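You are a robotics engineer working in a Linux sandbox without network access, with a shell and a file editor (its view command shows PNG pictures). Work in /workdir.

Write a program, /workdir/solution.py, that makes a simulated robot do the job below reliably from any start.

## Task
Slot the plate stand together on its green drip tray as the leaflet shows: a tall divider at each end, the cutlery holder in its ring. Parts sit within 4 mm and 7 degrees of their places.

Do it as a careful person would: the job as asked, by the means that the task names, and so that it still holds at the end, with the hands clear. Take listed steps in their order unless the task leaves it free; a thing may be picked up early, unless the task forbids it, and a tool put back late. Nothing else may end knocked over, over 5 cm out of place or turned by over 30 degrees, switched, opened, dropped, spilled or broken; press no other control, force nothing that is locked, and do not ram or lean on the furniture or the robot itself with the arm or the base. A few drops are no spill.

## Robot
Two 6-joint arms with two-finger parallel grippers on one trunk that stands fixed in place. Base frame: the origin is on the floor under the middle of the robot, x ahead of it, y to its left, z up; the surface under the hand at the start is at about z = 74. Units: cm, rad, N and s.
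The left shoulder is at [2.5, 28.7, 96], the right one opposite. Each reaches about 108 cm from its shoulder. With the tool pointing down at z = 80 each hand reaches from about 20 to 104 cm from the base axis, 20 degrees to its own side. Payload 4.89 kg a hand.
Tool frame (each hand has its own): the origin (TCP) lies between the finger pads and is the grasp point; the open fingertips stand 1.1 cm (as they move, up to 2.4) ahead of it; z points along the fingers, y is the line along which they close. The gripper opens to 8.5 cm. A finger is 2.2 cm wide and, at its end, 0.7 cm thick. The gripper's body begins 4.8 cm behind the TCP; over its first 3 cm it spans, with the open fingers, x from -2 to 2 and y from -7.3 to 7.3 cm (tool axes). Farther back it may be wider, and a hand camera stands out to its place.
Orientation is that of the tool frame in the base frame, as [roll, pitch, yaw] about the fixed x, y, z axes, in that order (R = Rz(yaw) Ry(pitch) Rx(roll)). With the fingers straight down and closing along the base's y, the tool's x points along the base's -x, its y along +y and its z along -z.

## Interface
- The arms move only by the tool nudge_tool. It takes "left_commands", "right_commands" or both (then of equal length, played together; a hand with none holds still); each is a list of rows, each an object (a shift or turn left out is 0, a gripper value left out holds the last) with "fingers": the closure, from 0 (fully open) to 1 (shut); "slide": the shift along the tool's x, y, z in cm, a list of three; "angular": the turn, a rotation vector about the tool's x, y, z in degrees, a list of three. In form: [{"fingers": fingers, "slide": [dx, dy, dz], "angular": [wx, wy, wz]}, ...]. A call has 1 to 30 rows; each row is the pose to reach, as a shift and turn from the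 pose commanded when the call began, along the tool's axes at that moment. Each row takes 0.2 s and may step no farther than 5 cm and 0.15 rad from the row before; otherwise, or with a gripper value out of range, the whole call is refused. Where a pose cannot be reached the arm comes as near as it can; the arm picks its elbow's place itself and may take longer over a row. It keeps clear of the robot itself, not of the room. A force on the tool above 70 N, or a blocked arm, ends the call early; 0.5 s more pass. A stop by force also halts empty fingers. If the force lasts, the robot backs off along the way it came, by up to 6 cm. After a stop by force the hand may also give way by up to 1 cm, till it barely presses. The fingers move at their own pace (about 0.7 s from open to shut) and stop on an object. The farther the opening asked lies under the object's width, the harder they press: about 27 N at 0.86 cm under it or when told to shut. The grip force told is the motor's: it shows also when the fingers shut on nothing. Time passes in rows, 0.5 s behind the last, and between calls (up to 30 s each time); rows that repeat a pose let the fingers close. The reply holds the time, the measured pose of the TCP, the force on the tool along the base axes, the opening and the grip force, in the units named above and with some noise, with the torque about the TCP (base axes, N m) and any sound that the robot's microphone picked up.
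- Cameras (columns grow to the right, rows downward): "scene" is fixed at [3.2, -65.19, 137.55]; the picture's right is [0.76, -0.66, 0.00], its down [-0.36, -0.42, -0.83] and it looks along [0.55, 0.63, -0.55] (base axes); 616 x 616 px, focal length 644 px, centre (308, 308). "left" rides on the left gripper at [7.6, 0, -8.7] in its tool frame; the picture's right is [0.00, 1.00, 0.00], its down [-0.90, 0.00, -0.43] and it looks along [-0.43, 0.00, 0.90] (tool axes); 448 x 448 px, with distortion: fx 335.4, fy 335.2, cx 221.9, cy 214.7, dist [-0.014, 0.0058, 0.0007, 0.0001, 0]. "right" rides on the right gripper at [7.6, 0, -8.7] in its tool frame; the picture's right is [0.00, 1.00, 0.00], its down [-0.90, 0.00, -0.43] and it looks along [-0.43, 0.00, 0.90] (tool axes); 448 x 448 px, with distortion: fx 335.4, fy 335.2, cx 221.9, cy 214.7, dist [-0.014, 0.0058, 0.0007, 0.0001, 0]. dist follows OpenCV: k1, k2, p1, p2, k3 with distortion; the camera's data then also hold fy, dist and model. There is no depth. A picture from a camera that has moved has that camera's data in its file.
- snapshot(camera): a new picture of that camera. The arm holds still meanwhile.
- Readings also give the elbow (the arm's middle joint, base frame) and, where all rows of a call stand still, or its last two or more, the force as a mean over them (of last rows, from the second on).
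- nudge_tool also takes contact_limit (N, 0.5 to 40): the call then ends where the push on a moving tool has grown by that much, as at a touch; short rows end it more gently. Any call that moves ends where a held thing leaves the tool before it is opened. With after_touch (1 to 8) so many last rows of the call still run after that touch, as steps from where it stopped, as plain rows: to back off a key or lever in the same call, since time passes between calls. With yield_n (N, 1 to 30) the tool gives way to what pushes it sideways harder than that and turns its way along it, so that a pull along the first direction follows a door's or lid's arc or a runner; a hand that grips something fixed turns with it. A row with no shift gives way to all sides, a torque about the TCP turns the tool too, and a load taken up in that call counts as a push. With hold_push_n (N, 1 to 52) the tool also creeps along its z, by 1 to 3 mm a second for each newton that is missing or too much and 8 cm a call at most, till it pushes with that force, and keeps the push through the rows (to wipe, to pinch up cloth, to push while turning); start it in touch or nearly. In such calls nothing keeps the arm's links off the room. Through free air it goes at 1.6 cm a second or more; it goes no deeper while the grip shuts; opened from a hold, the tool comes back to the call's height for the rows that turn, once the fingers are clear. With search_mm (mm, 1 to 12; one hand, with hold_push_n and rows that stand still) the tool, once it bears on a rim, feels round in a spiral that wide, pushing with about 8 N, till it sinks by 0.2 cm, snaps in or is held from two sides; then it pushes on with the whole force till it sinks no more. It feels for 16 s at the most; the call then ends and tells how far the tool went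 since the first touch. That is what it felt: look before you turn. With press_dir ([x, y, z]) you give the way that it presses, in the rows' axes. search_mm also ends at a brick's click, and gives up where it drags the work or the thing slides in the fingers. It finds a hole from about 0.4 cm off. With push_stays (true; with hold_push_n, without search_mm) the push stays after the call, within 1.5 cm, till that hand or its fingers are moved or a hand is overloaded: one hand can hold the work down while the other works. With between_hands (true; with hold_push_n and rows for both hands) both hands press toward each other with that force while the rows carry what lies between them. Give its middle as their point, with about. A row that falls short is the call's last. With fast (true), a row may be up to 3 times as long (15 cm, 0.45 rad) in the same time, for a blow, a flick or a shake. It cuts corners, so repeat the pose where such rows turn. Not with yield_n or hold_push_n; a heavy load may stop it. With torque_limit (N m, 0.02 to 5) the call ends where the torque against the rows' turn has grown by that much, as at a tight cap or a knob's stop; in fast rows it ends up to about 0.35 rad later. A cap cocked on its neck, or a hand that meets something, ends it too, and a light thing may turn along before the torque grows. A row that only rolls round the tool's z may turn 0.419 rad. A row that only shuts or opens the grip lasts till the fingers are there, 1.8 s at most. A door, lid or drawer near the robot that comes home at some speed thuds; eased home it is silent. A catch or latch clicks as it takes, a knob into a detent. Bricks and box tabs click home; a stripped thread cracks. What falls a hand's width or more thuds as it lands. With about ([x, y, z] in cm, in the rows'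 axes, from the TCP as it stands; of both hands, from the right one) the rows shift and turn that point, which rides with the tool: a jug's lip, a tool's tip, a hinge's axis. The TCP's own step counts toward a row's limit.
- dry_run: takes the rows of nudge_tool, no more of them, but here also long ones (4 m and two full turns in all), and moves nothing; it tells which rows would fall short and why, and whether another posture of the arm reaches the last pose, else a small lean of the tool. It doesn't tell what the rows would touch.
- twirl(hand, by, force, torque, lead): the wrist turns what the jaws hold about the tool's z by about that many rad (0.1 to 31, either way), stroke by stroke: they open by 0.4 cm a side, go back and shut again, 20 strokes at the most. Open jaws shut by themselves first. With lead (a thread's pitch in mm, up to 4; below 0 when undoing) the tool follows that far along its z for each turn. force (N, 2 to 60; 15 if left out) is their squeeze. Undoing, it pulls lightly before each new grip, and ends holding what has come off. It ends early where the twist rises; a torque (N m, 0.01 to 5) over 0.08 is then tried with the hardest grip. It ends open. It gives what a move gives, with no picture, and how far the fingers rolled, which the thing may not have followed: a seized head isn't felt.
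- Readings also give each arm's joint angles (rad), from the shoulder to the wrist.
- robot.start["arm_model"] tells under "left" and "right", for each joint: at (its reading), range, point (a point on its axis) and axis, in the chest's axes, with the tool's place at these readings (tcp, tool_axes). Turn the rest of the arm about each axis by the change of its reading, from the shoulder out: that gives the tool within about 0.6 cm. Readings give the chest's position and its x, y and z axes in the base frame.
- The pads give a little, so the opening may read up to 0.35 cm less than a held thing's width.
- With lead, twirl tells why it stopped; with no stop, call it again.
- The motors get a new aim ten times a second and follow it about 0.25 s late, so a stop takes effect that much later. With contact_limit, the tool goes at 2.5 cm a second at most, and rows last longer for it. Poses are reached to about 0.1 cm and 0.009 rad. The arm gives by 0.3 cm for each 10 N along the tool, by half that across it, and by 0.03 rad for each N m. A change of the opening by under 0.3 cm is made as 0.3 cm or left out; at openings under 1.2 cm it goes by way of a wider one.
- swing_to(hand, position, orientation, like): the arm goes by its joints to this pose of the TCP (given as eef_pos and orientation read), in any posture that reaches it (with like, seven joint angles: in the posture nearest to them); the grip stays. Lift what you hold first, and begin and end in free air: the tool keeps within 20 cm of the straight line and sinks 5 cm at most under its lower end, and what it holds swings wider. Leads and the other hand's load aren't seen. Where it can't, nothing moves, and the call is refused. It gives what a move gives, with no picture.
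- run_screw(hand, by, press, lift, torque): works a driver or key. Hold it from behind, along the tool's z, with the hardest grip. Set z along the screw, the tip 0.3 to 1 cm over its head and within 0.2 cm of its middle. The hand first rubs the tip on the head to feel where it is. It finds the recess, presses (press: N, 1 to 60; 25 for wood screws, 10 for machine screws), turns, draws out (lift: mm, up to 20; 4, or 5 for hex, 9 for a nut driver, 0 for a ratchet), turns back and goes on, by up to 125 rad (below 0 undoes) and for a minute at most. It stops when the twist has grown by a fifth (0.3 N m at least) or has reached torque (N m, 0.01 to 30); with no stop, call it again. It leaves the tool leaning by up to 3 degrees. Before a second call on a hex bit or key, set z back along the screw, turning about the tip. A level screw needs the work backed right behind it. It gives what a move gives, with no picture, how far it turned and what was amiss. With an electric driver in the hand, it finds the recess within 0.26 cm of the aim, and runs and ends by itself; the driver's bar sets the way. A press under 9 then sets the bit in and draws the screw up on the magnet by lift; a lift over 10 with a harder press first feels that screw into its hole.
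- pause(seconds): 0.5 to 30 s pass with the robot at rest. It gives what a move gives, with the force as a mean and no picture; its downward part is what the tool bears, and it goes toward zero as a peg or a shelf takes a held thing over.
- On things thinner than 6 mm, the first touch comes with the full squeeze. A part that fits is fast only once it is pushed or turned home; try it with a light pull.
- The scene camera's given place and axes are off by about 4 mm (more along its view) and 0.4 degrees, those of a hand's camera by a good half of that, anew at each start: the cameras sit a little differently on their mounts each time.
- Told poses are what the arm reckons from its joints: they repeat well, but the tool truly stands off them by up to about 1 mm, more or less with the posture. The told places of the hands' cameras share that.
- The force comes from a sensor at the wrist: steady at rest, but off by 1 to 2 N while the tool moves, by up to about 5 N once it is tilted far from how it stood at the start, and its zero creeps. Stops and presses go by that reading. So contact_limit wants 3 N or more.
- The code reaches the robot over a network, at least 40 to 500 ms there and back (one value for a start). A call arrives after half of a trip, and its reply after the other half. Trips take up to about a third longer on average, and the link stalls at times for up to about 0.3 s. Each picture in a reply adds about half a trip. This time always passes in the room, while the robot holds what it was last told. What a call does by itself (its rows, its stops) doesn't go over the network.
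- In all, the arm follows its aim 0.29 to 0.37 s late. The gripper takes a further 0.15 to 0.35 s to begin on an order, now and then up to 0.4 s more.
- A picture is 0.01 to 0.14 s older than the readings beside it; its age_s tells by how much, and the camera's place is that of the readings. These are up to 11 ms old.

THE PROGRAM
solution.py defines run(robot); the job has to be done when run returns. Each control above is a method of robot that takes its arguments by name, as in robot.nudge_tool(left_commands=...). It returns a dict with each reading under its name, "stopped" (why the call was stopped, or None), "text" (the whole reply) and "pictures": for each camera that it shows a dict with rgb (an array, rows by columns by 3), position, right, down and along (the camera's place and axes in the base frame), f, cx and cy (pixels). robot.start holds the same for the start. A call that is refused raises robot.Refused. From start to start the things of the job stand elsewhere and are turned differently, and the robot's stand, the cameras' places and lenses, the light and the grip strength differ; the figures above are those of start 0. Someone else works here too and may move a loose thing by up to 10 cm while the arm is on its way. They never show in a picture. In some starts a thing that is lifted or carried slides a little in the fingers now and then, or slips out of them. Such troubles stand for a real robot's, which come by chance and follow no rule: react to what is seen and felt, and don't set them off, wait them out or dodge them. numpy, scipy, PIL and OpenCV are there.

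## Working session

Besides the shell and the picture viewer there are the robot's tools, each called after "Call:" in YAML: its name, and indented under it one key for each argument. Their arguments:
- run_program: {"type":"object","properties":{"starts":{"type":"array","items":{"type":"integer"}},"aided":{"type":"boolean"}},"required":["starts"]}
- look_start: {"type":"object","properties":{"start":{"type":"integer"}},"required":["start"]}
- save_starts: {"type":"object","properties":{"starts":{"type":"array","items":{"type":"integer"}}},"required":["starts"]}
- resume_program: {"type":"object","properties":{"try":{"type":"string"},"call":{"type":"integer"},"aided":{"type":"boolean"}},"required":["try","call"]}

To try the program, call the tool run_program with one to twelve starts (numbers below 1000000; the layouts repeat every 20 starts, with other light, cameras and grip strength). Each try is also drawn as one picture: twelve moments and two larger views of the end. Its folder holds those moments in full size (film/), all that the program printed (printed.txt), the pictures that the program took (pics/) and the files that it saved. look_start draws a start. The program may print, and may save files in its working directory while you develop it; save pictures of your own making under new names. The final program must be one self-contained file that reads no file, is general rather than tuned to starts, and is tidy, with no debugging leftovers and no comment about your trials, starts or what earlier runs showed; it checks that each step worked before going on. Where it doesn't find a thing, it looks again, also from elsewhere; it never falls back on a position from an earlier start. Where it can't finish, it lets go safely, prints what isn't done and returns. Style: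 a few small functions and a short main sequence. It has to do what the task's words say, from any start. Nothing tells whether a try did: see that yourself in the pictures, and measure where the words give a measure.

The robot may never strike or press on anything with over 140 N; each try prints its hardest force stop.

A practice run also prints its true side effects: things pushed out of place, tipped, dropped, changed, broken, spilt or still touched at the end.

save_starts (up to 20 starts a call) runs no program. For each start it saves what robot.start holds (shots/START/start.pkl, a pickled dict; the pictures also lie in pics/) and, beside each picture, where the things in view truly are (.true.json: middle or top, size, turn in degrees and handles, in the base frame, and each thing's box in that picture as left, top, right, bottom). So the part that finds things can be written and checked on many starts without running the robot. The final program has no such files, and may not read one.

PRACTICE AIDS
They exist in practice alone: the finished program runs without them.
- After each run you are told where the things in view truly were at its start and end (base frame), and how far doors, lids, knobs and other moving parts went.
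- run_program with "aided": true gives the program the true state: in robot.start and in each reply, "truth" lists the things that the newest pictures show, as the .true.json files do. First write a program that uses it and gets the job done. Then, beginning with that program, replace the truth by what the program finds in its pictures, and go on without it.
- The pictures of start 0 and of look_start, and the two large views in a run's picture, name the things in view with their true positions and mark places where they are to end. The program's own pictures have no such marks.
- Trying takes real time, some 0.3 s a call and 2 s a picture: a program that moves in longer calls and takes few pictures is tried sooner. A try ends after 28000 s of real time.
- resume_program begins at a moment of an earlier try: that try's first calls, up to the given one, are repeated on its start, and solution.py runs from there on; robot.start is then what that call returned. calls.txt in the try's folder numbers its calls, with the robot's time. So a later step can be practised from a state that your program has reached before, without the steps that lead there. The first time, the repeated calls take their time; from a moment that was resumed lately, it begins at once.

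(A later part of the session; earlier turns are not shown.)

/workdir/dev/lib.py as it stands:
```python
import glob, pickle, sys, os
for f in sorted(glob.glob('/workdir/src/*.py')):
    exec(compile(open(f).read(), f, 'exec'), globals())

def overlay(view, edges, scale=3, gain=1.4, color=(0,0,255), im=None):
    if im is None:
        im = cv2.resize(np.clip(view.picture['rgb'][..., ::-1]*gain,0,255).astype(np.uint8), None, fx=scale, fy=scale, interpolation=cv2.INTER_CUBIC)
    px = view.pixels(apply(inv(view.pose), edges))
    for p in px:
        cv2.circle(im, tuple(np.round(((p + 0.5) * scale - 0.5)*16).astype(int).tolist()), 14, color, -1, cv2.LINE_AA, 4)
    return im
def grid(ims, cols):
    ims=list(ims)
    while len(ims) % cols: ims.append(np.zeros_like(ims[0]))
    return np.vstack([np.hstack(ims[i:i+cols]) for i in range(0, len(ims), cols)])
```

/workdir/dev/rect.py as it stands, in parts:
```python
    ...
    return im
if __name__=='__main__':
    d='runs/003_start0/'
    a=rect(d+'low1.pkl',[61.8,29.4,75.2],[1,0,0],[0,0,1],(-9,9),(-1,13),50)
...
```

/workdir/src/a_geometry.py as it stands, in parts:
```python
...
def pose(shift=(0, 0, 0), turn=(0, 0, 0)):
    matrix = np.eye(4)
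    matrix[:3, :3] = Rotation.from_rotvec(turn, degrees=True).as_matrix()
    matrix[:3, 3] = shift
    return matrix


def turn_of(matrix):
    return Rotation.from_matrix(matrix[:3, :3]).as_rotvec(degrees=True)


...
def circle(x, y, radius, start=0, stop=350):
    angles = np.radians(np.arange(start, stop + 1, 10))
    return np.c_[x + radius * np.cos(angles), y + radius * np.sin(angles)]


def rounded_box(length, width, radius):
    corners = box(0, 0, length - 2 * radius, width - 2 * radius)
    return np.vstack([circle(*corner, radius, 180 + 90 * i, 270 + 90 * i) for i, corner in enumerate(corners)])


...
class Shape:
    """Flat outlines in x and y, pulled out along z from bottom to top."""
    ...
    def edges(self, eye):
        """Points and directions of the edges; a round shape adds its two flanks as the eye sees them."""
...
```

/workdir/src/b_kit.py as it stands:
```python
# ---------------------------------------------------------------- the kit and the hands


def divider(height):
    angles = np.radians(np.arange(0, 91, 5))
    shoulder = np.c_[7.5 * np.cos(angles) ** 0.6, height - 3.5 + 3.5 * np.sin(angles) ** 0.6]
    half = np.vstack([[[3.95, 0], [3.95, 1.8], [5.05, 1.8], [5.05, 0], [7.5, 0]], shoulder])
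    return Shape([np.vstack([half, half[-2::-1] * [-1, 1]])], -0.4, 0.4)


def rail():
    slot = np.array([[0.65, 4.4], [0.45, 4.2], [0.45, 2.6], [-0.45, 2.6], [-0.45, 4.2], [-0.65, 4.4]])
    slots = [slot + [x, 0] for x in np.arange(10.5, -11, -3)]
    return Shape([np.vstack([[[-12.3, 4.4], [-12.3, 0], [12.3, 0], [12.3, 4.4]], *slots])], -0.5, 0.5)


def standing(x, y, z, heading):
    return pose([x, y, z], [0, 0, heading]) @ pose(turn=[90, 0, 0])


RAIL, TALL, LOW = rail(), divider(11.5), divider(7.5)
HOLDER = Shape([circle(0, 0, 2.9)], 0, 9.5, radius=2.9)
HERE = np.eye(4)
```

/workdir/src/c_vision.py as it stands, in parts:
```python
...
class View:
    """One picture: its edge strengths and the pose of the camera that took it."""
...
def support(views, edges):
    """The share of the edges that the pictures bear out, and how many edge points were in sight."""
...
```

```bash
cd /workdir; cat >> src/b_kit.py <<'EOF'
RACKED = [(RAIL, standing(0, y, 0, 0)) for y in (-13.5, -18)] \
    + [(TALL, standing(x, 2, 0, 90)) for x in (22.5, 27)] \
    + [(LOW, standing(x, -2, 0, 90)) for x in range(-21, -37, -3)]
BOARD = Shape([box(0, -4, 76, 34)], -1.2, 0, 1)
RIM = Shape([rounded_box(35, 17.5, 1.3), rounded_box(34.4, 16.9, 1.0)], 0, 1.8, 0.8)
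RING = Shape([circle(13.3, 0, 3.45), circle(13.3, 0, 3.1)], 0, 1.8)
GUIDES = Shape([box(-3.6 + x, y + side, 2, 0.4) for x, y, side in product((-9, 9), (-4.5, 4.5), (-0.8, 0.8))]
               + [box(-3.6 + x, y, 0.4, 1.6) for x, y in product((-12.75, 12.75), (-4.5, 4.5))], 0, 1.8)
FLOOR = Shape([rounded_box(35, 17.5, 1.3)], 0, 0.4, 5)
EOF
cat > /tmp/a.py <<'EOF'
import sys,time; sys.path.insert(0,'dev')
from lib import *
d='runs/003_start0/'
names='tray0 trayL trayR trayL2 trayR2 rail0 rail1 low0 low1'.split()
site=pose([63.8,-7,75.2],[0,0,-90])
V=[]
for n in names:
    r=pickle.load(open(d+n+'.pkl','rb')); v=View(r['pic']); v.told=v.pose; v.pose=inv(site)@v.told; V.append(v)
fix=[(s,HERE) for s in (RIM,RING,GUIDES)]
oth=[(BOARD,HERE),(FLOOR,HERE)]
t=time.time()
E=[v.edges(RACKED+fix[:1],fix[1:]+oth) for v in V]
print(time.time()-t,[len(e[0]) for e in E], support(V,E))
f=lambda v,p: inv(inv(site@pose(p[:3],p[3:6]))@v.told@pose(p[6:9],p[9:]))
p=fit(V,E,f,[.5,.5,.5,.2,.2,1,.3,.3,.3,.3,.3,.3],[4,4,3,2,2,1.5,1,1,1,1])
print(p.round(3),time.time()-t)
for v in V: v.pose=inv(f(v,p))
print(support(V,E))
pickle.dump(V,open('/tmp/V.pkl','wb'))
ims=[overlay(v,v.edges(RACKED+fix,oth)[0],2) for v in (V[1],V[2],V[3],V[4])]
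cv2.imwrite('m0.png',grid(ims,2))
EOF
python /tmp/a.py
```

```text
0.03745627403259277 [1030, 323, 212, 317, 255, 742, 1209, 1150, 1534] (np.float64(0.29707864812096946), np.float64(5539.488454877333))
[ 0.132 -0.04  -0.09  -0.328  0.161  0.035  0.078  0.222 -0.03  -0.067
  0.157 -0.089] 0.259671688079834
(np.float64(0.6434953431347832), np.float64(5537.497698483336))
```

View /workdir/m0.png

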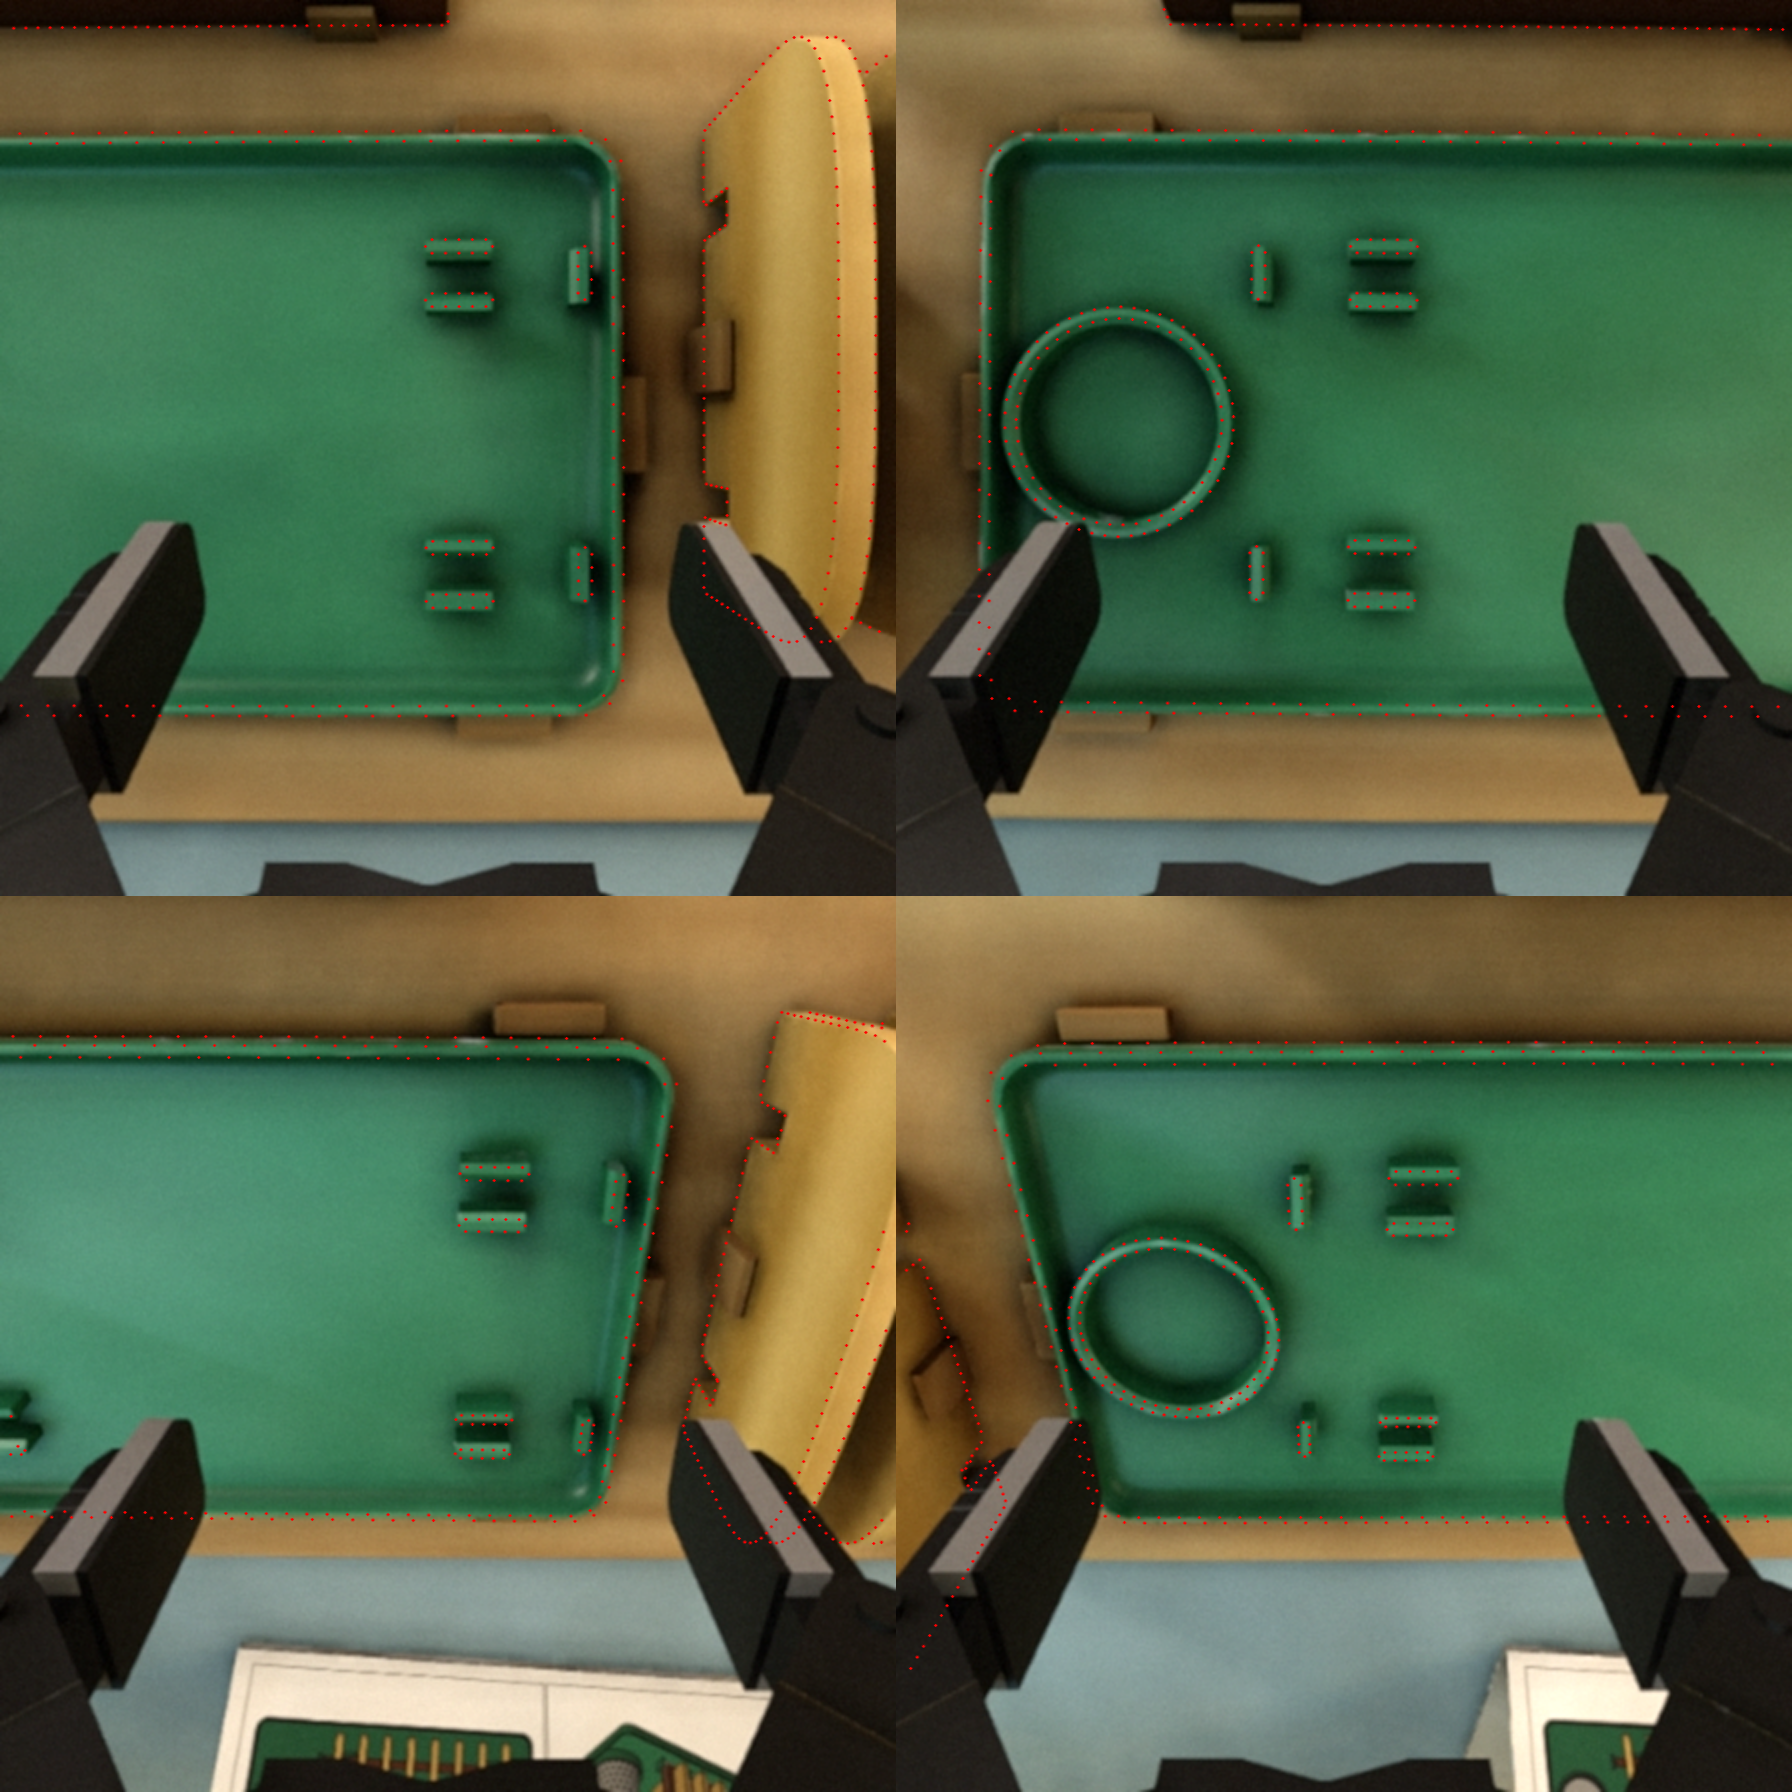

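```bash
cd /workdir; cat >> src/b_kit.py <<'EOF'
CAMERA = pose([7.6, 0, -8.7], [0, -25.5, 0]) @ pose(turn=[0, 0, 90])
PALM = [(Shape([circle(0, 0, 3.9)], -20, -7.8, 1.5), HERE), (Shape([circle(0, 0, 5.5)], -30, -20, 2), HERE),
        (Shape([box(0, 0, 2.8, 2.8)], -3, -0.2, 1), CAMERA)]


def fingertip(gap):
    """How far the fingertips stand ahead of the tool's origin."""
    return np.sqrt(5.7 ** 2 - (gap / 2 - 0.67) ** 2) - 3.3


@lru_cache(None)
def gripper(gap):
    """The solids of a hand in its tool frame: fingers, their links, palm, wrist and camera."""
    side, tip = gap / 2, fingertip(gap)
    finger = np.array([[0, 0], [0.7, 0], [0.7, -0.6], [1.35, -0.6], [1.35, -4], [0, -4]]) + [side, tip]
    elbow = [6 + 0.2 * side, -6 - 0.6 * side]
    link = np.array([[0, -4.8], [0.6 + 0.3 * side, -4.8], [side + 0.2, tip - 3.8], [side + 1.5, tip - 3.8],
                     [side + 3, tip - 4.5], elbow, [elbow[0], elbow[1] - 1], [3.9, -9.2], [0, -9.2]])
    across = pose(turn=np.full(3, 120 / np.sqrt(3)))
    return [(Shape([finger, finger * [-1, 1]], -1.1, 1.1), across),
            (Shape([np.vstack([link[1:-1], link[-2:0:-1] * [-1, 1]])], -1.9, 1.9, 0.7), across), *PALM]


EOF
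cat > src/d_arm.py <<'EOF'
# ---------------------------------------------------------------- moving


class Arm:
    """One arm, steered in the tray's frame."""

    def __init__(self, robot, side):
        self.robot, self.side, self.sign = robot, side, 1 if side == 'left' else -1
        self.site, self.mount = HERE, HERE
        self.read(robot.start)
        self.aim = self.told

    def read(self, reply):
        turn = Rotation.from_euler('xyz', reply[self.side + '_orientation']).as_rotvec(degrees=True)
        self.told, self.gap = pose(reply[self.side + '_eef_pos'], turn), reply[self.side + '_finger_gap']

    @property
    def pose(self):
        return inv(self.site) @ self.told

    def solids(self):
        return [(shape, self.pose @ place) for shape, place in gripper(round(self.gap, 1))]

    def rows(self, goal, step):
        way = inv(self.aim) @ self.site @ goal
        shift, turn = way[:3, 3], turn_of(way)
        count = int(max(norm(shift) / step, norm(turn) / 8)) + 1
        return [dict(slide=(shift * share).tolist(), angular=(turn * share).tolist())
                for share in np.linspace(0, 1, min(count, 29) + 1)[1:]]

    def move(self, goal, gap=None, step=4, **guard):
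        rows = self.rows(goal, step)
        grip = {} if gap is None else dict(fingers=1 - gap / 8.5)
        reply = self.robot.nudge_tool(**{self.side + '_commands': [row | grip for row in rows + rows[-1:]]}, **guard)
        self.read(reply)
        miss = inv(goal) @ self.pose
        self.aim = self.site @ goal if norm(miss[:3, 3]) < 0.08 and not reply['stopped'] else self.told
        return not reply['stopped'] and norm(miss[:3, 3]) < 0.5

    def reaches(self, goals):
        rows = [self.rows(goal, 400)[-1] for goal in goals]
        return self.robot.dry_run(**{self.side + '_commands': rows})


def looking(target, heading, slant, distance):
    """The tool pose, in the base frame's sense of heading, from which the hand camera looks at a point."""
    camera = pose(target, [0, 0, heading]) @ pose(turn=[0, 180 - slant, 0]) @ pose([0, 0, -distance], [0, 0, 90])
    return camera @ inv(CAMERA)


EOF
cat src/*.py > solution.py; cat >> solution.py <<'EOF'
import pickle
def run(robot):
    arms = [Arm(robot, s) for s in ('left', 'right')]
    tray = np.array([t for t in robot.start['truth'] if t['name'] == 'drip tray'][0]['centre']); tray[2] = 75.2
    park = lambda a: a.move(pose([50, tray[1] + a.sign * 48, 108], [0, 180, 0]), gap=8.5)
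    for a in arms: park(a)
    rec = []
    for a in arms:
        s = a.sign
        for (dx, dy), h, sl, d in [((-4, 0), 0, 20, 50), ((0, 8), 0, 25, 34), ((0, 8), -90, 25, 34), ((-4, 8), 70, 25, 34), ((-4, 10), -55, 50, 36), ((-4, 10), 0, 50, 36), ((-4, 10), -30, 5, 36), ((-4, 24), -30, 25, 34), ((-12, 24), -90, 25, 34), ((-12, 24), 30, 35, 34)]:
            g = looking(tray + [dx, dy * s, 2], h * s, sl, d)
            dry = a.reaches([g])
            if any('short' in k for k in dry):
                print(a.side, h, sl, {k: v for k, v in dry.items() if k != 'text'}); continue
            ok = a.move(g)
            r = robot.snapshot(camera=a.side)
            rec.append(dict(side=a.side, pic=r['pictures'][a.side], truth=r['truth'], hands=[(b.told, b.gap) for b in arms], spec=(dx, dy, h, sl, d), ok=ok))
        park(a)
    pickle.dump(dict(tray=tray, rec=rec), open('rec.pkl', 'wb'))
EOF
python -c "
import sys; sys.path.insert(0,'dev')
from lib import *
print(CAMERA.round(2)); print(looking([0,0,0],0,25.5,30).round(2)); print(gripper(2.)[0][1].round(2))"
```

```text
[[ 0.   -0.9  -0.43  7.6 ]
 [ 1.    0.    0.    0.  ]
 [ 0.   -0.43  0.9  -8.7 ]
 [ 0.    0.    0.    1.  ]]
[[-1.   -0.   -0.   -5.32]
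 [ 0.    1.    0.    0.  ]
 [ 0.   -0.   -1.   18.38]
 [ 0.    0.    0.    1.  ]]
[[-0.  0.  1.  0.]
 [ 1. -0.  0.  0.]
 [ 0.  1. -0.  0.]
 [ 0.  0.  0.  1.]]
```

Call:
run_program:
  starts: [0,2,6,13]
  aided: true

```text
start 0: the program ran to its end; ended at 100 s after 64 calls; force stops 0; side effects: none; picture: runs/010_start0/film.png
truly, at the start (base frame, cm): slotted rail middle [50.3, -7.0, 77.4], turned -90.0 degrees; slotted rail middle [45.8, -7.0, 77.4], turned -90.0 degrees; low divider middle [61.8, 29.0, 78.9], turned -90.0 degrees; low divider middle [61.8, 26.0, 78.9], turned -90.0 degrees; low divider middle [61.8, 23.0, 78.9], turned -90.0 degrees; low divider middle [61.8, 20.0, 78.9], turned -90.0 degrees; low divider middle [61.8, 17.0, 78.9], turned -90.0 degrees; low divider middle [61.8, 14.0, 78.9], turned -90.0 degrees; tall divider middle [65.8, -29.5, 80.9], turned -90.0 degrees; tall divider middle [65.8, -34.0, 80.9], turned -90.0 degrees; cutlery holder middle [44.5, -34.9, 79.9], turned -4.0 degrees; plate stand board middle [59.8, -7.0, 75.9], turned -90.0 degrees; drip tray middle [63.8, -7.0, 76.1], turned -90.0 degrees; plate stand leaflet middle [95.9, 13.6, 87.3], turned -96.0 degrees
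truly, at the end (base frame, cm): slotted rail middle [50.3, -7.0, 77.4], turned -90.0 degrees; slotted rail middle [45.8, -7.0, 77.4], turned -90.0 degrees; low divider middle [61.8, 29.0, 78.9], turned -90.0 degrees; low divider middle [61.8, 26.0, 78.9], turned -90.0 degrees; low divider middle [61.8, 23.0, 78.9], turned -90.0 degrees; low divider middle [61.8, 20.0, 78.9], turned -90.0 degrees; low divider middle [61.8, 17.0, 78.9], turned -90.0 degrees; low divider middle [61.8, 14.0, 78.9], turned -90.0 degrees; tall divider middle [65.8, -29.5, 80.9], turned -90.0 degrees; tall divider middle [65.8, -34.0, 80.9], turned -90.0 degrees; cutlery holder middle [44.5, -34.9, 79.9], turned -4.0 degrees

start 2: the program ran to its end; ended at 79 s after 60 calls; force stops 0; side effects: none; picture: runs/010_start2/film.png
truly, at the start (base frame, cm): slotted rail middle [65.3, -17.0, 77.4], turned -90.0 degrees; slotted rail middle [60.8, -17.0, 77.4], turned -90.0 degrees; low divider middle [76.8, 19.0, 78.9], turned -90.0 degrees; low divider middle [76.8, 16.0, 78.9], turned -90.0 degrees; low divider middle [76.8, 13.0, 78.9], turned -90.0 degrees; low divider middle [76.8, 10.0, 78.9], turned -90.0 degrees; low divider middle [76.8, 7.0, 78.9], turned -90.0 degrees; low divider middle [76.8, 4.0, 78.9], turned -90.0 degrees; tall divider middle [80.8, -39.5, 80.9], turned -90.0 degrees; tall divider middle [80.8, -44.0, 80.9], turned -90.0 degrees; cutlery holder middle [62.6, -40.5, 79.9], turned -41.0 degrees; plate stand board middle [74.8, -17.0, 75.9], turned -90.0 degrees; drip tray middle [78.8, -17.0, 76.1], turned -90.0 degrees
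truly, at the end (base frame, cm): slotted rail middle [65.3, -17.0, 77.4], turned -90.0 degrees; slotted rail middle [60.8, -17.0, 77.4], turned -90.0 degrees; low divider middle [76.8, 19.0, 78.9], turned -90.0 degrees; low divider middle [76.8, 16.0, 78.9], turned -90.0 degrees; low divider middle [76.8, 13.0, 78.9], turned -90.0 degrees; low divider middle [76.8, 10.0, 78.9], turned -90.0 degrees; low divider middle [76.8, 7.0, 78.9], turned -90.0 degrees; low divider middle [76.8, 4.0, 78.9], turned -90.0 degrees; tall divider middle [80.8, -39.5, 80.9], turned -90.0 degrees; tall divider middle [80.8, -44.0, 80.9], turned -90.0 degrees; cutlery holder middle [62.6, -40.5, 79.9], turned -41.0 degrees
7]}, {'name': 'tall divider', 'centre': [80.8, -39.5, 80.9], 'size': [0.8, 15.0, 11.5], 'yaw': -90.0, 'tilt': 0, 'foot_top_z': [75.2, 86.7]}, {'name': 'tall divider', 'centre': [80.8, -44.0, 80.9], 'size': [0.8, 15.0, 11.5], 'yaw': -90.0, 'tilt': 0, 'foot_top_z': [75.2, 86.7]}, {'name': 'cutlery holder', 'centre': [62.6, -40.5, 79.9], 'size': [5.8, 5.8, 9.5], 'yaw': -41.0, 'tilt': 0, 'foot_top_z': [75.2, 84.7]}], 'pictures': {}}
left -30 5 {'stopped': None, 'left hand would fall short': 'row 1 (row 1: joint 3 at its end (1 is at the shoulder); short by 4.2 cm and 0.209 rad; no clear posture reaches the last pose from here; it does with the tool turned by [-0.262, -0.454, 0.0] rad about the base axes)', 'truth': [{'name': 'slotted rail', 'centre': [65.3, -17.0, 77.4], 'size': [24.6, 1.0, 4.4], 'yaw': -90.0, 'tilt': 0, 'foot_top_z': [75.2, 79.6]}, {'name': 'slotted rail', 'centre': [60.8, -17.0, 77.4], 'size': [24.6, 1.0, 4.4], 'yaw': -90.0, 'tilt': 0, 'foot_top_z': [75.2, 79.6]}, {'name': 'low divider', 'centre': [76.8, 19.0, 78.9], 'size': [0.8, 15.0, 7.5], 'yaw': -90.0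, 'tilt': 0, 'foot_top_z': [75.2, 82.7]}, {'name': 'low divider', 'centre': [76.8, 16.0, 78.9], 'size': [0.8, 15.0, 7.5], 'yaw': -90.0, 'tilt': 0, 'foot_top_z': [75.2, 82.7]}, {'name': 'low divider', 'centre': [76.8, 13.0, 78.9], 'size': [0.8, 15.0, 7.5], 'yaw': -90.0, 'tilt': 0, 'foot_top_z': [75.2, 82.7]}, {'name': 'low divider', 'centre': [76.8, 10.0, 78.9], 'size': [0.8, 15.0, 7.5], 'yaw': -90.0, 'tilt': 0, 'foot_top_z': [75.2, 82.7]}, {'name': 'low divider', 'centre': [76.8, 7.0, 78.9], 'size': [0.8, 15.0, 7.5], 'yaw': -90.0, 'tilt': 0, 'foot_top_z': [75.2, 82.7]}, {'name': 'low divider', 'centre': [76.8, 4.0, 78.9], 'size': [0.8, 15.0, 7.5], 'yaw': -90.0, 'tilt': 0, 'foot_top_z': [75.2, 82.7]}, {'name': 'tall divider', 'centre': [80.8, -39.5, 80.9], 'size': [0.8, 15.0, 11.5], 'yaw': -90.0, 'tilt': 0, 'foot_top_z': [75.2, 86.7]}, {'name': 'tall divider', 'centre': [80.8, -44.0, 80.9], 'size': [0.8, 15.0, 11.5], 'yaw': -90.0, 'tilt': 0, 'foot_top_z': [75.2, 86.7]}, {'name': 'cutlery holder', 'centre': [62.6, -40.5, 79.9], 'size': [5.8, 5.8, 9.5], 'yaw': -41.0, 'tilt': 0, 'foot_top_z': [75.2, 84.7]}, {'name': 'plate stand board', 'centre': [74.8, -17.0, 75.9], 'size': [76.0, 34.0, 3.8], 'yaw': -90.0, 'tilt': 0, 'foot_top_z': [74.0, 77.8]}, {'name': 'drip tray', 'centre': [78.8, -17.0, 76.1], 'size': [35.0, 17.5, 1.8], 'yaw': -90.0, 'tilt': 0, 'foot_top_z': [75.2, 77.0]}], 'pictures': {}}

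start 6: the program ran to its end; ended at 108 s after 64 calls; force stops 0; side effects: none; picture: runs/010_start6/film.png
truly, at the start (base frame, cm): slotted rail middle [45.3, 3.0, 77.4], turned -90.0 degrees; slotted rail middle [40.8, 3.0, 77.4], turned -90.0 degrees; low divider middle [56.8, 39.0, 78.9], turned -90.0 degrees; low divider middle [56.8, 36.0, 78.9], turned -90.0 degrees; low divider middle [56.8, 33.0, 78.9], turned -90.0 degrees; low divider middle [56.8, 30.0, 78.9], turned -90.0 degrees; low divider middle [56.8, 27.0, 78.9], turned -90.0 degrees; low divider middle [56.8, 24.0, 78.9], turned -90.0 degrees; tall divider middle [60.8, -19.5, 80.9], turned -90.0 degrees; tall divider middle [60.8, -24.0, 80.9], turned -90.0 degrees; cutlery holder middle [42.1, -27.7, 79.9], turned 38.0 degrees; plate stand leaflet middle [89.4, 21.6, 87.3], turned -78.0 degrees; drip tray middle [58.8, 3.0, 76.1], turned -90.0 degrees; plate stand board middle [54.8, 3.0, 75.9], turned -90.0 degrees
truly, at the end (base frame, cm): slotted rail middle [45.3, 3.0, 77.4], turned -90.0 degrees; slotted rail middle [40.8, 3.0, 77.4], turned -90.0 degrees; low divider middle [56.8, 39.0, 78.9], turned -90.0 degrees; low divider middle [56.8, 36.0, 78.9], turned -90.0 degrees; low divider middle [56.8, 33.0, 78.9], turned -90.0 degrees; low divider middle [56.8, 30.0, 78.9], turned -90.0 degrees; low divider middle [56.8, 27.0, 78.9], turned -90.0 degrees; low divider middle [56.8, 24.0, 78.9], turned -90.0 degrees; tall divider middle [60.8, -19.5, 80.9], turned -90.0 degrees; tall divider middle [60.8, -24.0, 80.9], turned -90.0 degrees; cutlery holder middle [42.1, -27.7, 79.9], turned 38.0 degrees

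start 13: the program ran to its end; ended at 78 s after 64 calls; force stops 0; side effects: none; picture: runs/010_start13/film.png
truly, at the start (base frame, cm): slotted rail middle [60.3, 3.0, 77.4], turned -90.0 degrees; slotted rail middle [55.8, 3.0, 77.4], turned -90.0 degrees; low divider middle [71.8, 39.0, 78.9], turned -90.0 degrees; low divider middle [71.8, 36.0, 78.9], turned -90.0 degrees; low divider middle [71.8, 33.0, 78.9], turned -90.0 degrees; low divider middle [71.8, 30.0, 78.9], turned -90.0 degrees; low divider middle [71.8, 27.0, 78.9], turned -90.0 degrees; low divider middle [71.8, 24.0, 78.9], turned -90.0 degrees; tall divider middle [75.8, -19.5, 80.9], turned -90.0 degrees; tall divider middle [75.8, -24.0, 80.9], turned -90.0 degrees; cutlery holder middle [57.5, -24.3, 79.9], turned 91.0 degrees; drip tray middle [73.8, 3.0, 76.1], turned -90.0 degrees; plate stand board middle [69.8, 3.0, 75.9], turned -90.0 degrees; plate stand leaflet middle [100.5, 31.5, 87.3], turned -86.0 degrees
truly, at the end (base frame, cm): slotted rail middle [60.3, 3.0, 77.4], turned -90.0 degrees; slotted rail middle [55.8, 3.0, 77.4], turned -90.0 degrees; low divider middle [71.8, 39.0, 78.9], turned -90.0 degrees; low divider middle [71.8, 36.0, 78.9], turned -90.0 degrees; low divider middle [71.8, 33.0, 78.9], turned -90.0 degrees; low divider middle [71.8, 30.0, 78.9], turned -90.0 degrees; low divider middle [71.8, 27.0, 78.9], turned -90.0 degrees; low divider middle [71.8, 24.0, 78.9], turned -90.0 degrees; tall divider middle [75.8, -19.5, 80.9], turned -90.0 degrees; tall divider middle [75.8, -24.0, 80.9], turned -90.0 degrees; cutlery holder middle [57.5, -24.3, 79.9], turned 91.0 degrees
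```

```bash
cd /workdir; cat > dev/calib.py <<'EOF'
from lib import *
def load(n, side, pick=None):
    D=pickle.load(open(f'/workdir/runs/010_start{n}/rec.pkl','rb'))
    site=pose(D['tray'],[0,0,-90]); V=[]
    for i,r in enumerate([r for r in D['rec'] if r['side']==side]):
        if pick and i not in pick: continue
        hands=[(s,inv(site)@t@p) for t,g in r['hands'] for s,p in gripper(round(g,1))[:2]]
        v=View(r['pic'],hands); v.told=v.pose; v.pose=inv(site)@v.told; v.r=r; V.append(v)
    return site,V
def calibrate(site,V,model,oth):
    E=[v.edges(model,oth) for v in V]
    f=lambda v,p: inv(inv(site@pose(p[:3],p[3:6]))@v.told@pose(p[6:9],p[9:]))
    p=fit(V,E,f,[.5,.5,.5,.2,.2,1,.3,.3,.3,.3,.3,.3],[4,4,3,2,2,1.5,1,1,1,1])
    for v in V: v.pose=inv(f(v,p))
    return p,support(V,E)
if __name__=='__main__':
    np.set_printoptions(precision=2,suppress=True,linewidth=200)
    out={}
    for n in (0,2,6,13):
        for side in ('left','right'):
            site,V=load(n,side)
            p,s=calibrate(site,V,RACKED+[(RING,HERE),(BOARD,HERE)],[(RIM,HERE),(FLOOR,HERE),(GUIDES,HERE)])
            print(n,side,p,round(s[0],2),[round(support([v],[v.edges(RACKED,[(BOARD,HERE)])])[0],2).item() for v in V])
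            out[n,side]=V
    for V in out.values():
        for v in V: v.hands=[]
    pickle.dump(out,open('/tmp/V.pkl','wb'))
    cv2.imwrite('/workdir/m0.png',grid([v.picture['rgb'][...,::-1] for k in ((2,'left'),(6,'right'),(13,'left')) for v in [out[k][i] for i in (0,2,4,7)]],4))
EOF
python dev/calib.py
```

```text
0 left [ 0.14 -0.06 -0.07 -0.1   0.02 -0.02  0.15  0.19  0.02 -0.06  0.03 -0.11] 0.76 [0.71, 0.77, 0.77, 0.77, 0.74, 0.74, 0.78, 0.77, 0.81, 0.8]
0 right [-0.1  -0.1  -0.13 -0.01 -0.02  0.01 -0.3  -0.07  0.    0.01  0.05 -0.08] 0.76 [0.78, 0.77, 0.79, 0.75, 0.75, 0.77, 0.79, 0.76, 0.75, 0.79]
2 left [-0.05  0.03 -0.1  -0.22  0.09 -0.03 -0.08 -0.08  0.1   0.09  0.09 -0.  ] 0.74 [0.74, 0.73, 0.77, 0.72, 0.73, 0.76, 0.77, 0.78]
2 right [ 0.16 -0.09 -0.17 -0.19  0.06 -0.01  0.19  0.16  0.03 -0.1  -0.18 -0.07] 0.75 [0.75, 0.74, 0.8, 0.72, 0.72, 0.76, 0.78, 0.73, 0.72, 0.77]
6 left [ 0.08  0.02 -0.05 -0.96 -0.11 -0.    0.08  0.08  0.58 -0.35  0.16  0.17] 0.61 [0.59, 0.5, 0.43, 0.69, 0.54, 0.55, 0.6, 0.71, 0.66, 0.68]
6 right [-0.03  0.07 -0.2  -0.16 -0.13 -0.04  0.2   0.02 -0.81  0.13  0.09  0.1 ] 0.76 [0.78, 0.75, 0.8, 0.75, 0.72, 0.76, 0.79, 0.79, 0.79, 0.79]
13 left [ 0.07 -0.06 -0.11 -0.26  0.01 -0.04 -0.09  0.02  0.01 -0.09  0.06 -0.02] 0.79 [0.76, 0.8, 0.8, 0.82, 0.73, 0.79, 0.82, 0.79, 0.82, 0.82]
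13 right [-0.01 -0.25 -0.14 -0.15  0.02  0.06  0.09  0.   -0.22  0.11  0.09 -0.11] 0.78 [0.81, 0.79, 0.78, 0.78, 0.77, 0.79, 0.79, 0.77, 0.76, 0.82]
```

View /workdir/m0.png

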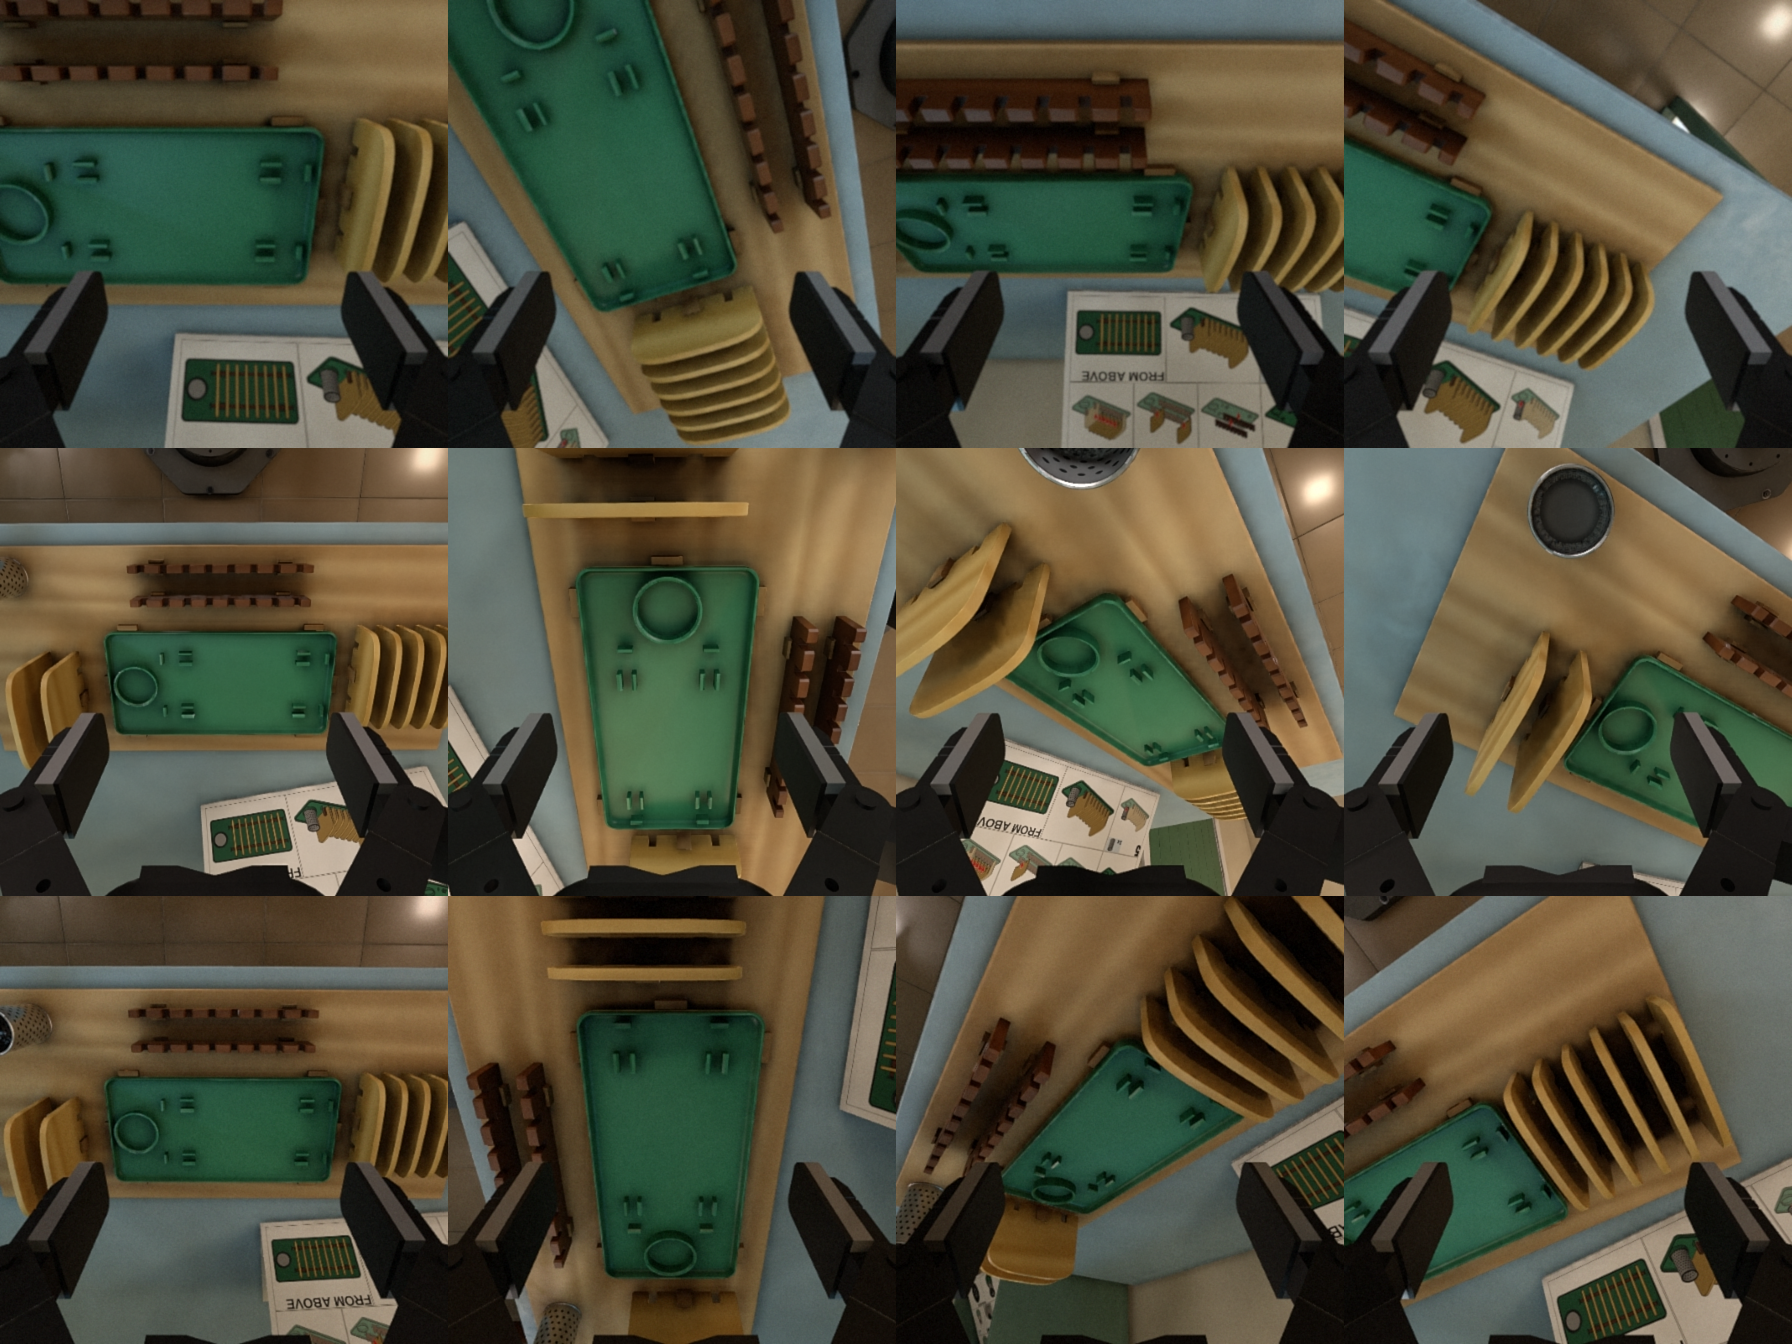

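```bash
cd /workdir; cat > /tmp/a.py <<'EOF'
import sys; sys.path.insert(0,'dev')
from calib import *
np.set_printoptions(precision=2,suppress=True,linewidth=200)
for n in range(0,20,2):
    s=pickle.load(open(f'shots/{n}/start.pkl','rb'))
    for side in ('left','right'):
        a=pose(s[side+'_eef_pos'],Rotation.from_euler('xyz',s[side+'_orientation']).as_rotvec(degrees=True))
        v=View(s['pictures'][side]); m=inv(a)@v.pose; p=v.picture
        print(n,side,m[:3,3],turn_of(inv(CAMERA)@m),p['f'],p['fy'],p['cx'],p['cy'],p['dist'],p['rgb'].shape)
model,oth=RACKED+[(RING,HERE),(BOARD,HERE)],[(RIM,HERE),(FLOOR,HERE),(GUIDES,HERE)]
for n in (0,2,6,13):
    for side in ('left','right'):
        site,V=load(n,side)
        E=[v.edges(model,oth) for v in V]
        f=lambda v,p: np.diag([1+p[12]/100,1+p[12]/100,1,1])@inv(inv(site@pose(p[:3],p[3:6]))@v.told@pose(p[6:9],p[9:12]))
        p=fit(V,E,f,[.5,.5,.5,.2,.2,1,.3,.3,.3,.3,.3,.3,2],[6,6,6,4,4,4,3,3,3,2,2,2,1.5,1,1,1,1])
        for v in V: v.pose=inv(f(v,p))
        print(n,side,p,round(support(V,E)[0],2))
EOF
python /tmp/a.py
```

```text
0 left [ 7.59 -0.11 -8.7 ] [-0.02 -0.    0.04] 335.4 335.2 221.9 214.7 [-0.01  0.01  0.    0.    0.  ] (448, 448, 3)
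0 right [ 7.69  0.08 -8.59] [-0.04  0.05 -0.04] 335.4 335.2 221.9 214.7 [-0.01  0.01  0.    0.    0.  ] (448, 448, 3)
2 left [ 7.46 -0.   -8.68] [0.03 0.01 0.02] 335.4 335.2 221.9 214.7 [-0.01  0.01  0.    0.    0.  ] (448, 448, 3)
2 right [ 7.58 -0.11 -8.6 ] [ 0.06  0.02 -0.08] 335.4 335.2 221.9 214.7 [-0.01  0.01  0.    0.    0.  ] (448, 448, 3)
4 left [ 7.49 -0.02 -8.7 ] [0.06 0.11 0.05] 335.4 335.2 221.9 214.7 [-0.01  0.01  0.    0.    0.  ] (448, 448, 3)
4 right [ 7.65 -0.08 -8.61] [0.15 0.04 0.04] 335.4 335.2 221.9 214.7 [-0.01  0.01  0.    0.    0.  ] (448, 448, 3)
6 left [ 7.66  0.04 -8.74] [-0.04 -0.14 -0.05] 335.4 335.2 221.9 214.7 [-0.01  0.01  0.    0.    0.  ] (448, 448, 3)
6 right [ 7.51  0.11 -8.61] [-0.02 -0.1   0.03] 335.4 335.2 221.9 214.7 [-0.01  0.01  0.    0.    0.  ] (448, 448, 3)
8 left [ 7.52 -0.1  -8.7 ] [-0.08  0.01  0.07] 335.4 335.2 221.9 214.7 [-0.01  0.01  0.    0.    0.  ] (448, 448, 3)
8 right [ 7.74 -0.05 -8.58] [-0.01 -0.05  0.09] 335.4 335.2 221.9 214.7 [-0.01  0.01  0.    0.    0.  ] (448, 448, 3)
10 left [ 7.62  0.08 -8.73] [ 0.03 -0.05  0.07] 335.4 335.2 221.9 214.7 [-0.01  0.01  0.    0.    0.  ] (448, 448, 3)
10 right [ 7.46  0.06 -8.61] [ 0.08 -0.07  0.15] 335.4 335.2 221.9 214.7 [-0.01  0.01  0.    0.    0.  ] (448, 448, 3)
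12 left [ 7.5   0.05 -8.73] [ 0.   -0.05  0.04] 335.4 335.2 221.9 214.7 [-0.01  0.01  0.    0.    0.  ] (448, 448, 3)
12 right [ 7.51 -0.13 -8.59] [ 0.   -0.07 -0.  ] 335.4 335.2 221.9 214.7 [-0.01  0.01  0.    0.    0.  ] (448, 448, 3)
14 left [ 7.47 -0.02 -8.73] [0.07 0.01 0.01] 335.4 335.2 221.9 214.7 [-0.01  0.01  0.    0.    0.  ] (448, 448, 3)
14 right [ 7.69 -0.09 -8.59] [ 0.02  0.08 -0.04] 335.4 335.2 221.9 214.7 [-0.01  0.01  0.    0.    0.  ] (448, 448, 3)
16 left [ 7.62 -0.11 -8.71] [-0.05  0.02 -0.03] 335.4 335.2 221.9 214.7 [-0.01  0.01  0.    0.    0.  ] (448, 448, 3)
16 right [ 7.66  0.09 -8.65] [-0.04 -0.06 -0.06] 335.4 335.2 221.9 214.7 [-0.01  0.01  0.    0.    0.  ] (448, 448, 3)
18 left [ 7.64 -0.06 -8.71] [-0.02  0.03 -0.07] 335.4 335.2 221.9 214.7 [-0.01  0.01  0.    0.    0.  ] (448, 448, 3)
18 right [ 7.64  0.08 -8.62] [-0.02 -0.   -0.02] 335.4 335.2 221.9 214.7 [-0.01  0.01  0.    0.    0.  ] (448, 448, 3)
0 left [ 0.14 -0.06 -0.06 -0.08  0.02 -0.03  0.16  0.2   0.07 -0.06  0.02 -0.1  -0.18] 0.76
0 right [-0.1  -0.11 -0.12  0.02  0.01  0.03 -0.31 -0.08  0.07  0.    0.06 -0.09 -0.21] 0.76
2 left [-0.05  0.02 -0.09 -0.21  0.1  -0.04 -0.08 -0.07  0.18  0.11  0.09  0.01 -0.33] 0.74
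2 right [ 0.15 -0.09 -0.15 -0.17  0.08  0.01  0.19  0.15  0.09 -0.11 -0.17 -0.08 -0.2 ] 0.75
6 left [ 0.07 -0.1  -0.02 -0.12 -0.1  -0.02  0.1   0.21  0.7  -0.15  0.2  -0.06 -0.3 ] 0.79
6 right [-0.04  0.07 -0.16 -0.09 -0.08 -0.02  0.19  0.01 -0.73  0.1   0.1   0.1  -0.32] 0.76
13 left [ 0.07 -0.06 -0.09 -0.23  0.01 -0.05 -0.08  0.02  0.07 -0.09  0.04 -0.01 -0.22] 0.79
13 right [-0.01 -0.26 -0.13 -0.11  0.06  0.08  0.09 -0.01 -0.12  0.09  0.1  -0.13 -0.32] 0.78
```

```bash
cd /workdir; sed -i 's/\[.5,.5,.5,.2,.2,1,.3,.3,.3,.3,.3,.3\],\[4,4,3,2,2,1.5,1,1,1,1\]/[.5,.5,.5,.1,.1,1,.3,.3,.8,.3,.3,.3],[6,6,6,4,4,4,3,3,3,2,2,2,1.5,1,1,1,1]/' dev/calib.py; cat > /tmp/a.py <<'EOF'
import sys,time; sys.path.insert(0,'dev')
from calib import *
np.set_printoptions(precision=2,suppress=True,linewidth=200)
V=[]
for n in (0,2,6,13):
    for side in ('left','right'):
        site,W=load(n,side)
        p,s=calibrate(site,W,RACKED+[(RING,HERE),(BOARD,HERE)],[(RIM,HERE),(FLOOR,HERE),(GUIDES,HERE)])
        V+=W[1::2]
ground=[(BOARD,HERE),(FLOOR,HERE)]
def tune(name, make, x0, steps, others):
    def sc(x):
        m=make(*x); return support(V,[v.edges(m,others) for v in V])[0]
    x=np.array(x0,float); steps=np.array(steps,float); best=sc(x); b0=best
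    for it in range(3):
        for i in range(len(x)):
            for sg in (1,-1):
                moved=False
                while True:
                    y=x.copy(); y[i]+=sg*steps[i]; s=sc(y)
                    if s>best: best,x,moved=s,y,True
                    else: break
                if moved: break
        steps/=2
    print(name,x,round(b0,3),round(best,3),flush=True)
def div(h,sh,e1,e2,L,t):
    a=np.radians(np.arange(0,91,5))
    shoulder=np.c_[L*np.cos(a)**e1,h-sh+sh*np.sin(a)**e2]
    half=np.vstack([[[3.95,0],[3.95,1.8],[5.05,1.8],[5.05,0],[L,0]],shoulder])
    return Shape([np.vstack([half,half[-2::-1]*[-1,1]])],-t/2,t/2)
tune('low',lambda *x:[(s,p) for s in [div(*x)] for _,p in RACKED[4:]],[7.5,3.5,.6,.6,7.5,.8],[.1,.4,.08,.08,.08,.04],ground)
tune('tall',lambda *x:[(s,p) for s in [div(*x)] for _,p in RACKED[2:4]],[11.5,3.5,.6,.6,7.5,.8],[.1,.4,.08,.08,.08,.04],ground)
tune('rim',lambda L,W,r,h,w:[(Shape([rounded_box(L,W,r),rounded_box(L-2*w,W-2*w,r-w)],0,h,.8),HERE)],[35,17.5,1.5,1.5,.3],[.1,.1,.2,.1,.08],ground+RACKED)
tune('ring',lambda x,a,b,h:[(Shape([circle(x,0,a),circle(x,0,b)],0,h),HERE)],[13.3,3.45,3.05,1.8],[.08,.08,.08,.1],ground+RACKED)
tune('guides',lambda x0,dx,sd,l,w,h:[(Shape([box(x0+x,y+s,l,w) for x,y,s in product((-dx,dx),(-4.5,4.5),(-sd,sd))],0,h),HERE)],[-3.6,9,.8,2,.4,2],[.08,.08,.04,.08,.04,.1],ground+RACKED)
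tune('stops',lambda x0,dx,l,w,h:[(Shape([box(x0+x,y,w,l) for x,y in product((-dx,dx),(-4.5,4.5))],0,h),HERE)],[-3.6,12.6,1.6,.4,2],[.08,.08,.08,.04,.1],ground+RACKED)
for v in V: v.hands=[]
pickle.dump(V,open('/tmp/V.pkl','wb'))
EOF
time python /tmp/a.py
```

```text
low [7.5  3.6  0.58 0.6  7.48 0.82] 0.819 0.823
tall [11.53  3.4   0.52  0.66  7.46  0.77] 0.766 0.784
rim [34.88 17.4   1.35  1.6   0.2 ] 0.663 0.712
ring [13.32  3.43  3.01  1.75] 0.805 0.835
guides [-3.58  9.    0.9   2.08  0.32  1.67] 0.432 0.74
stops [-3.46 12.58  1.62  0.36  1.67] 0.431 0.696
real	0m24.423s
user	0m24.292s
sys	0m0.155s
```

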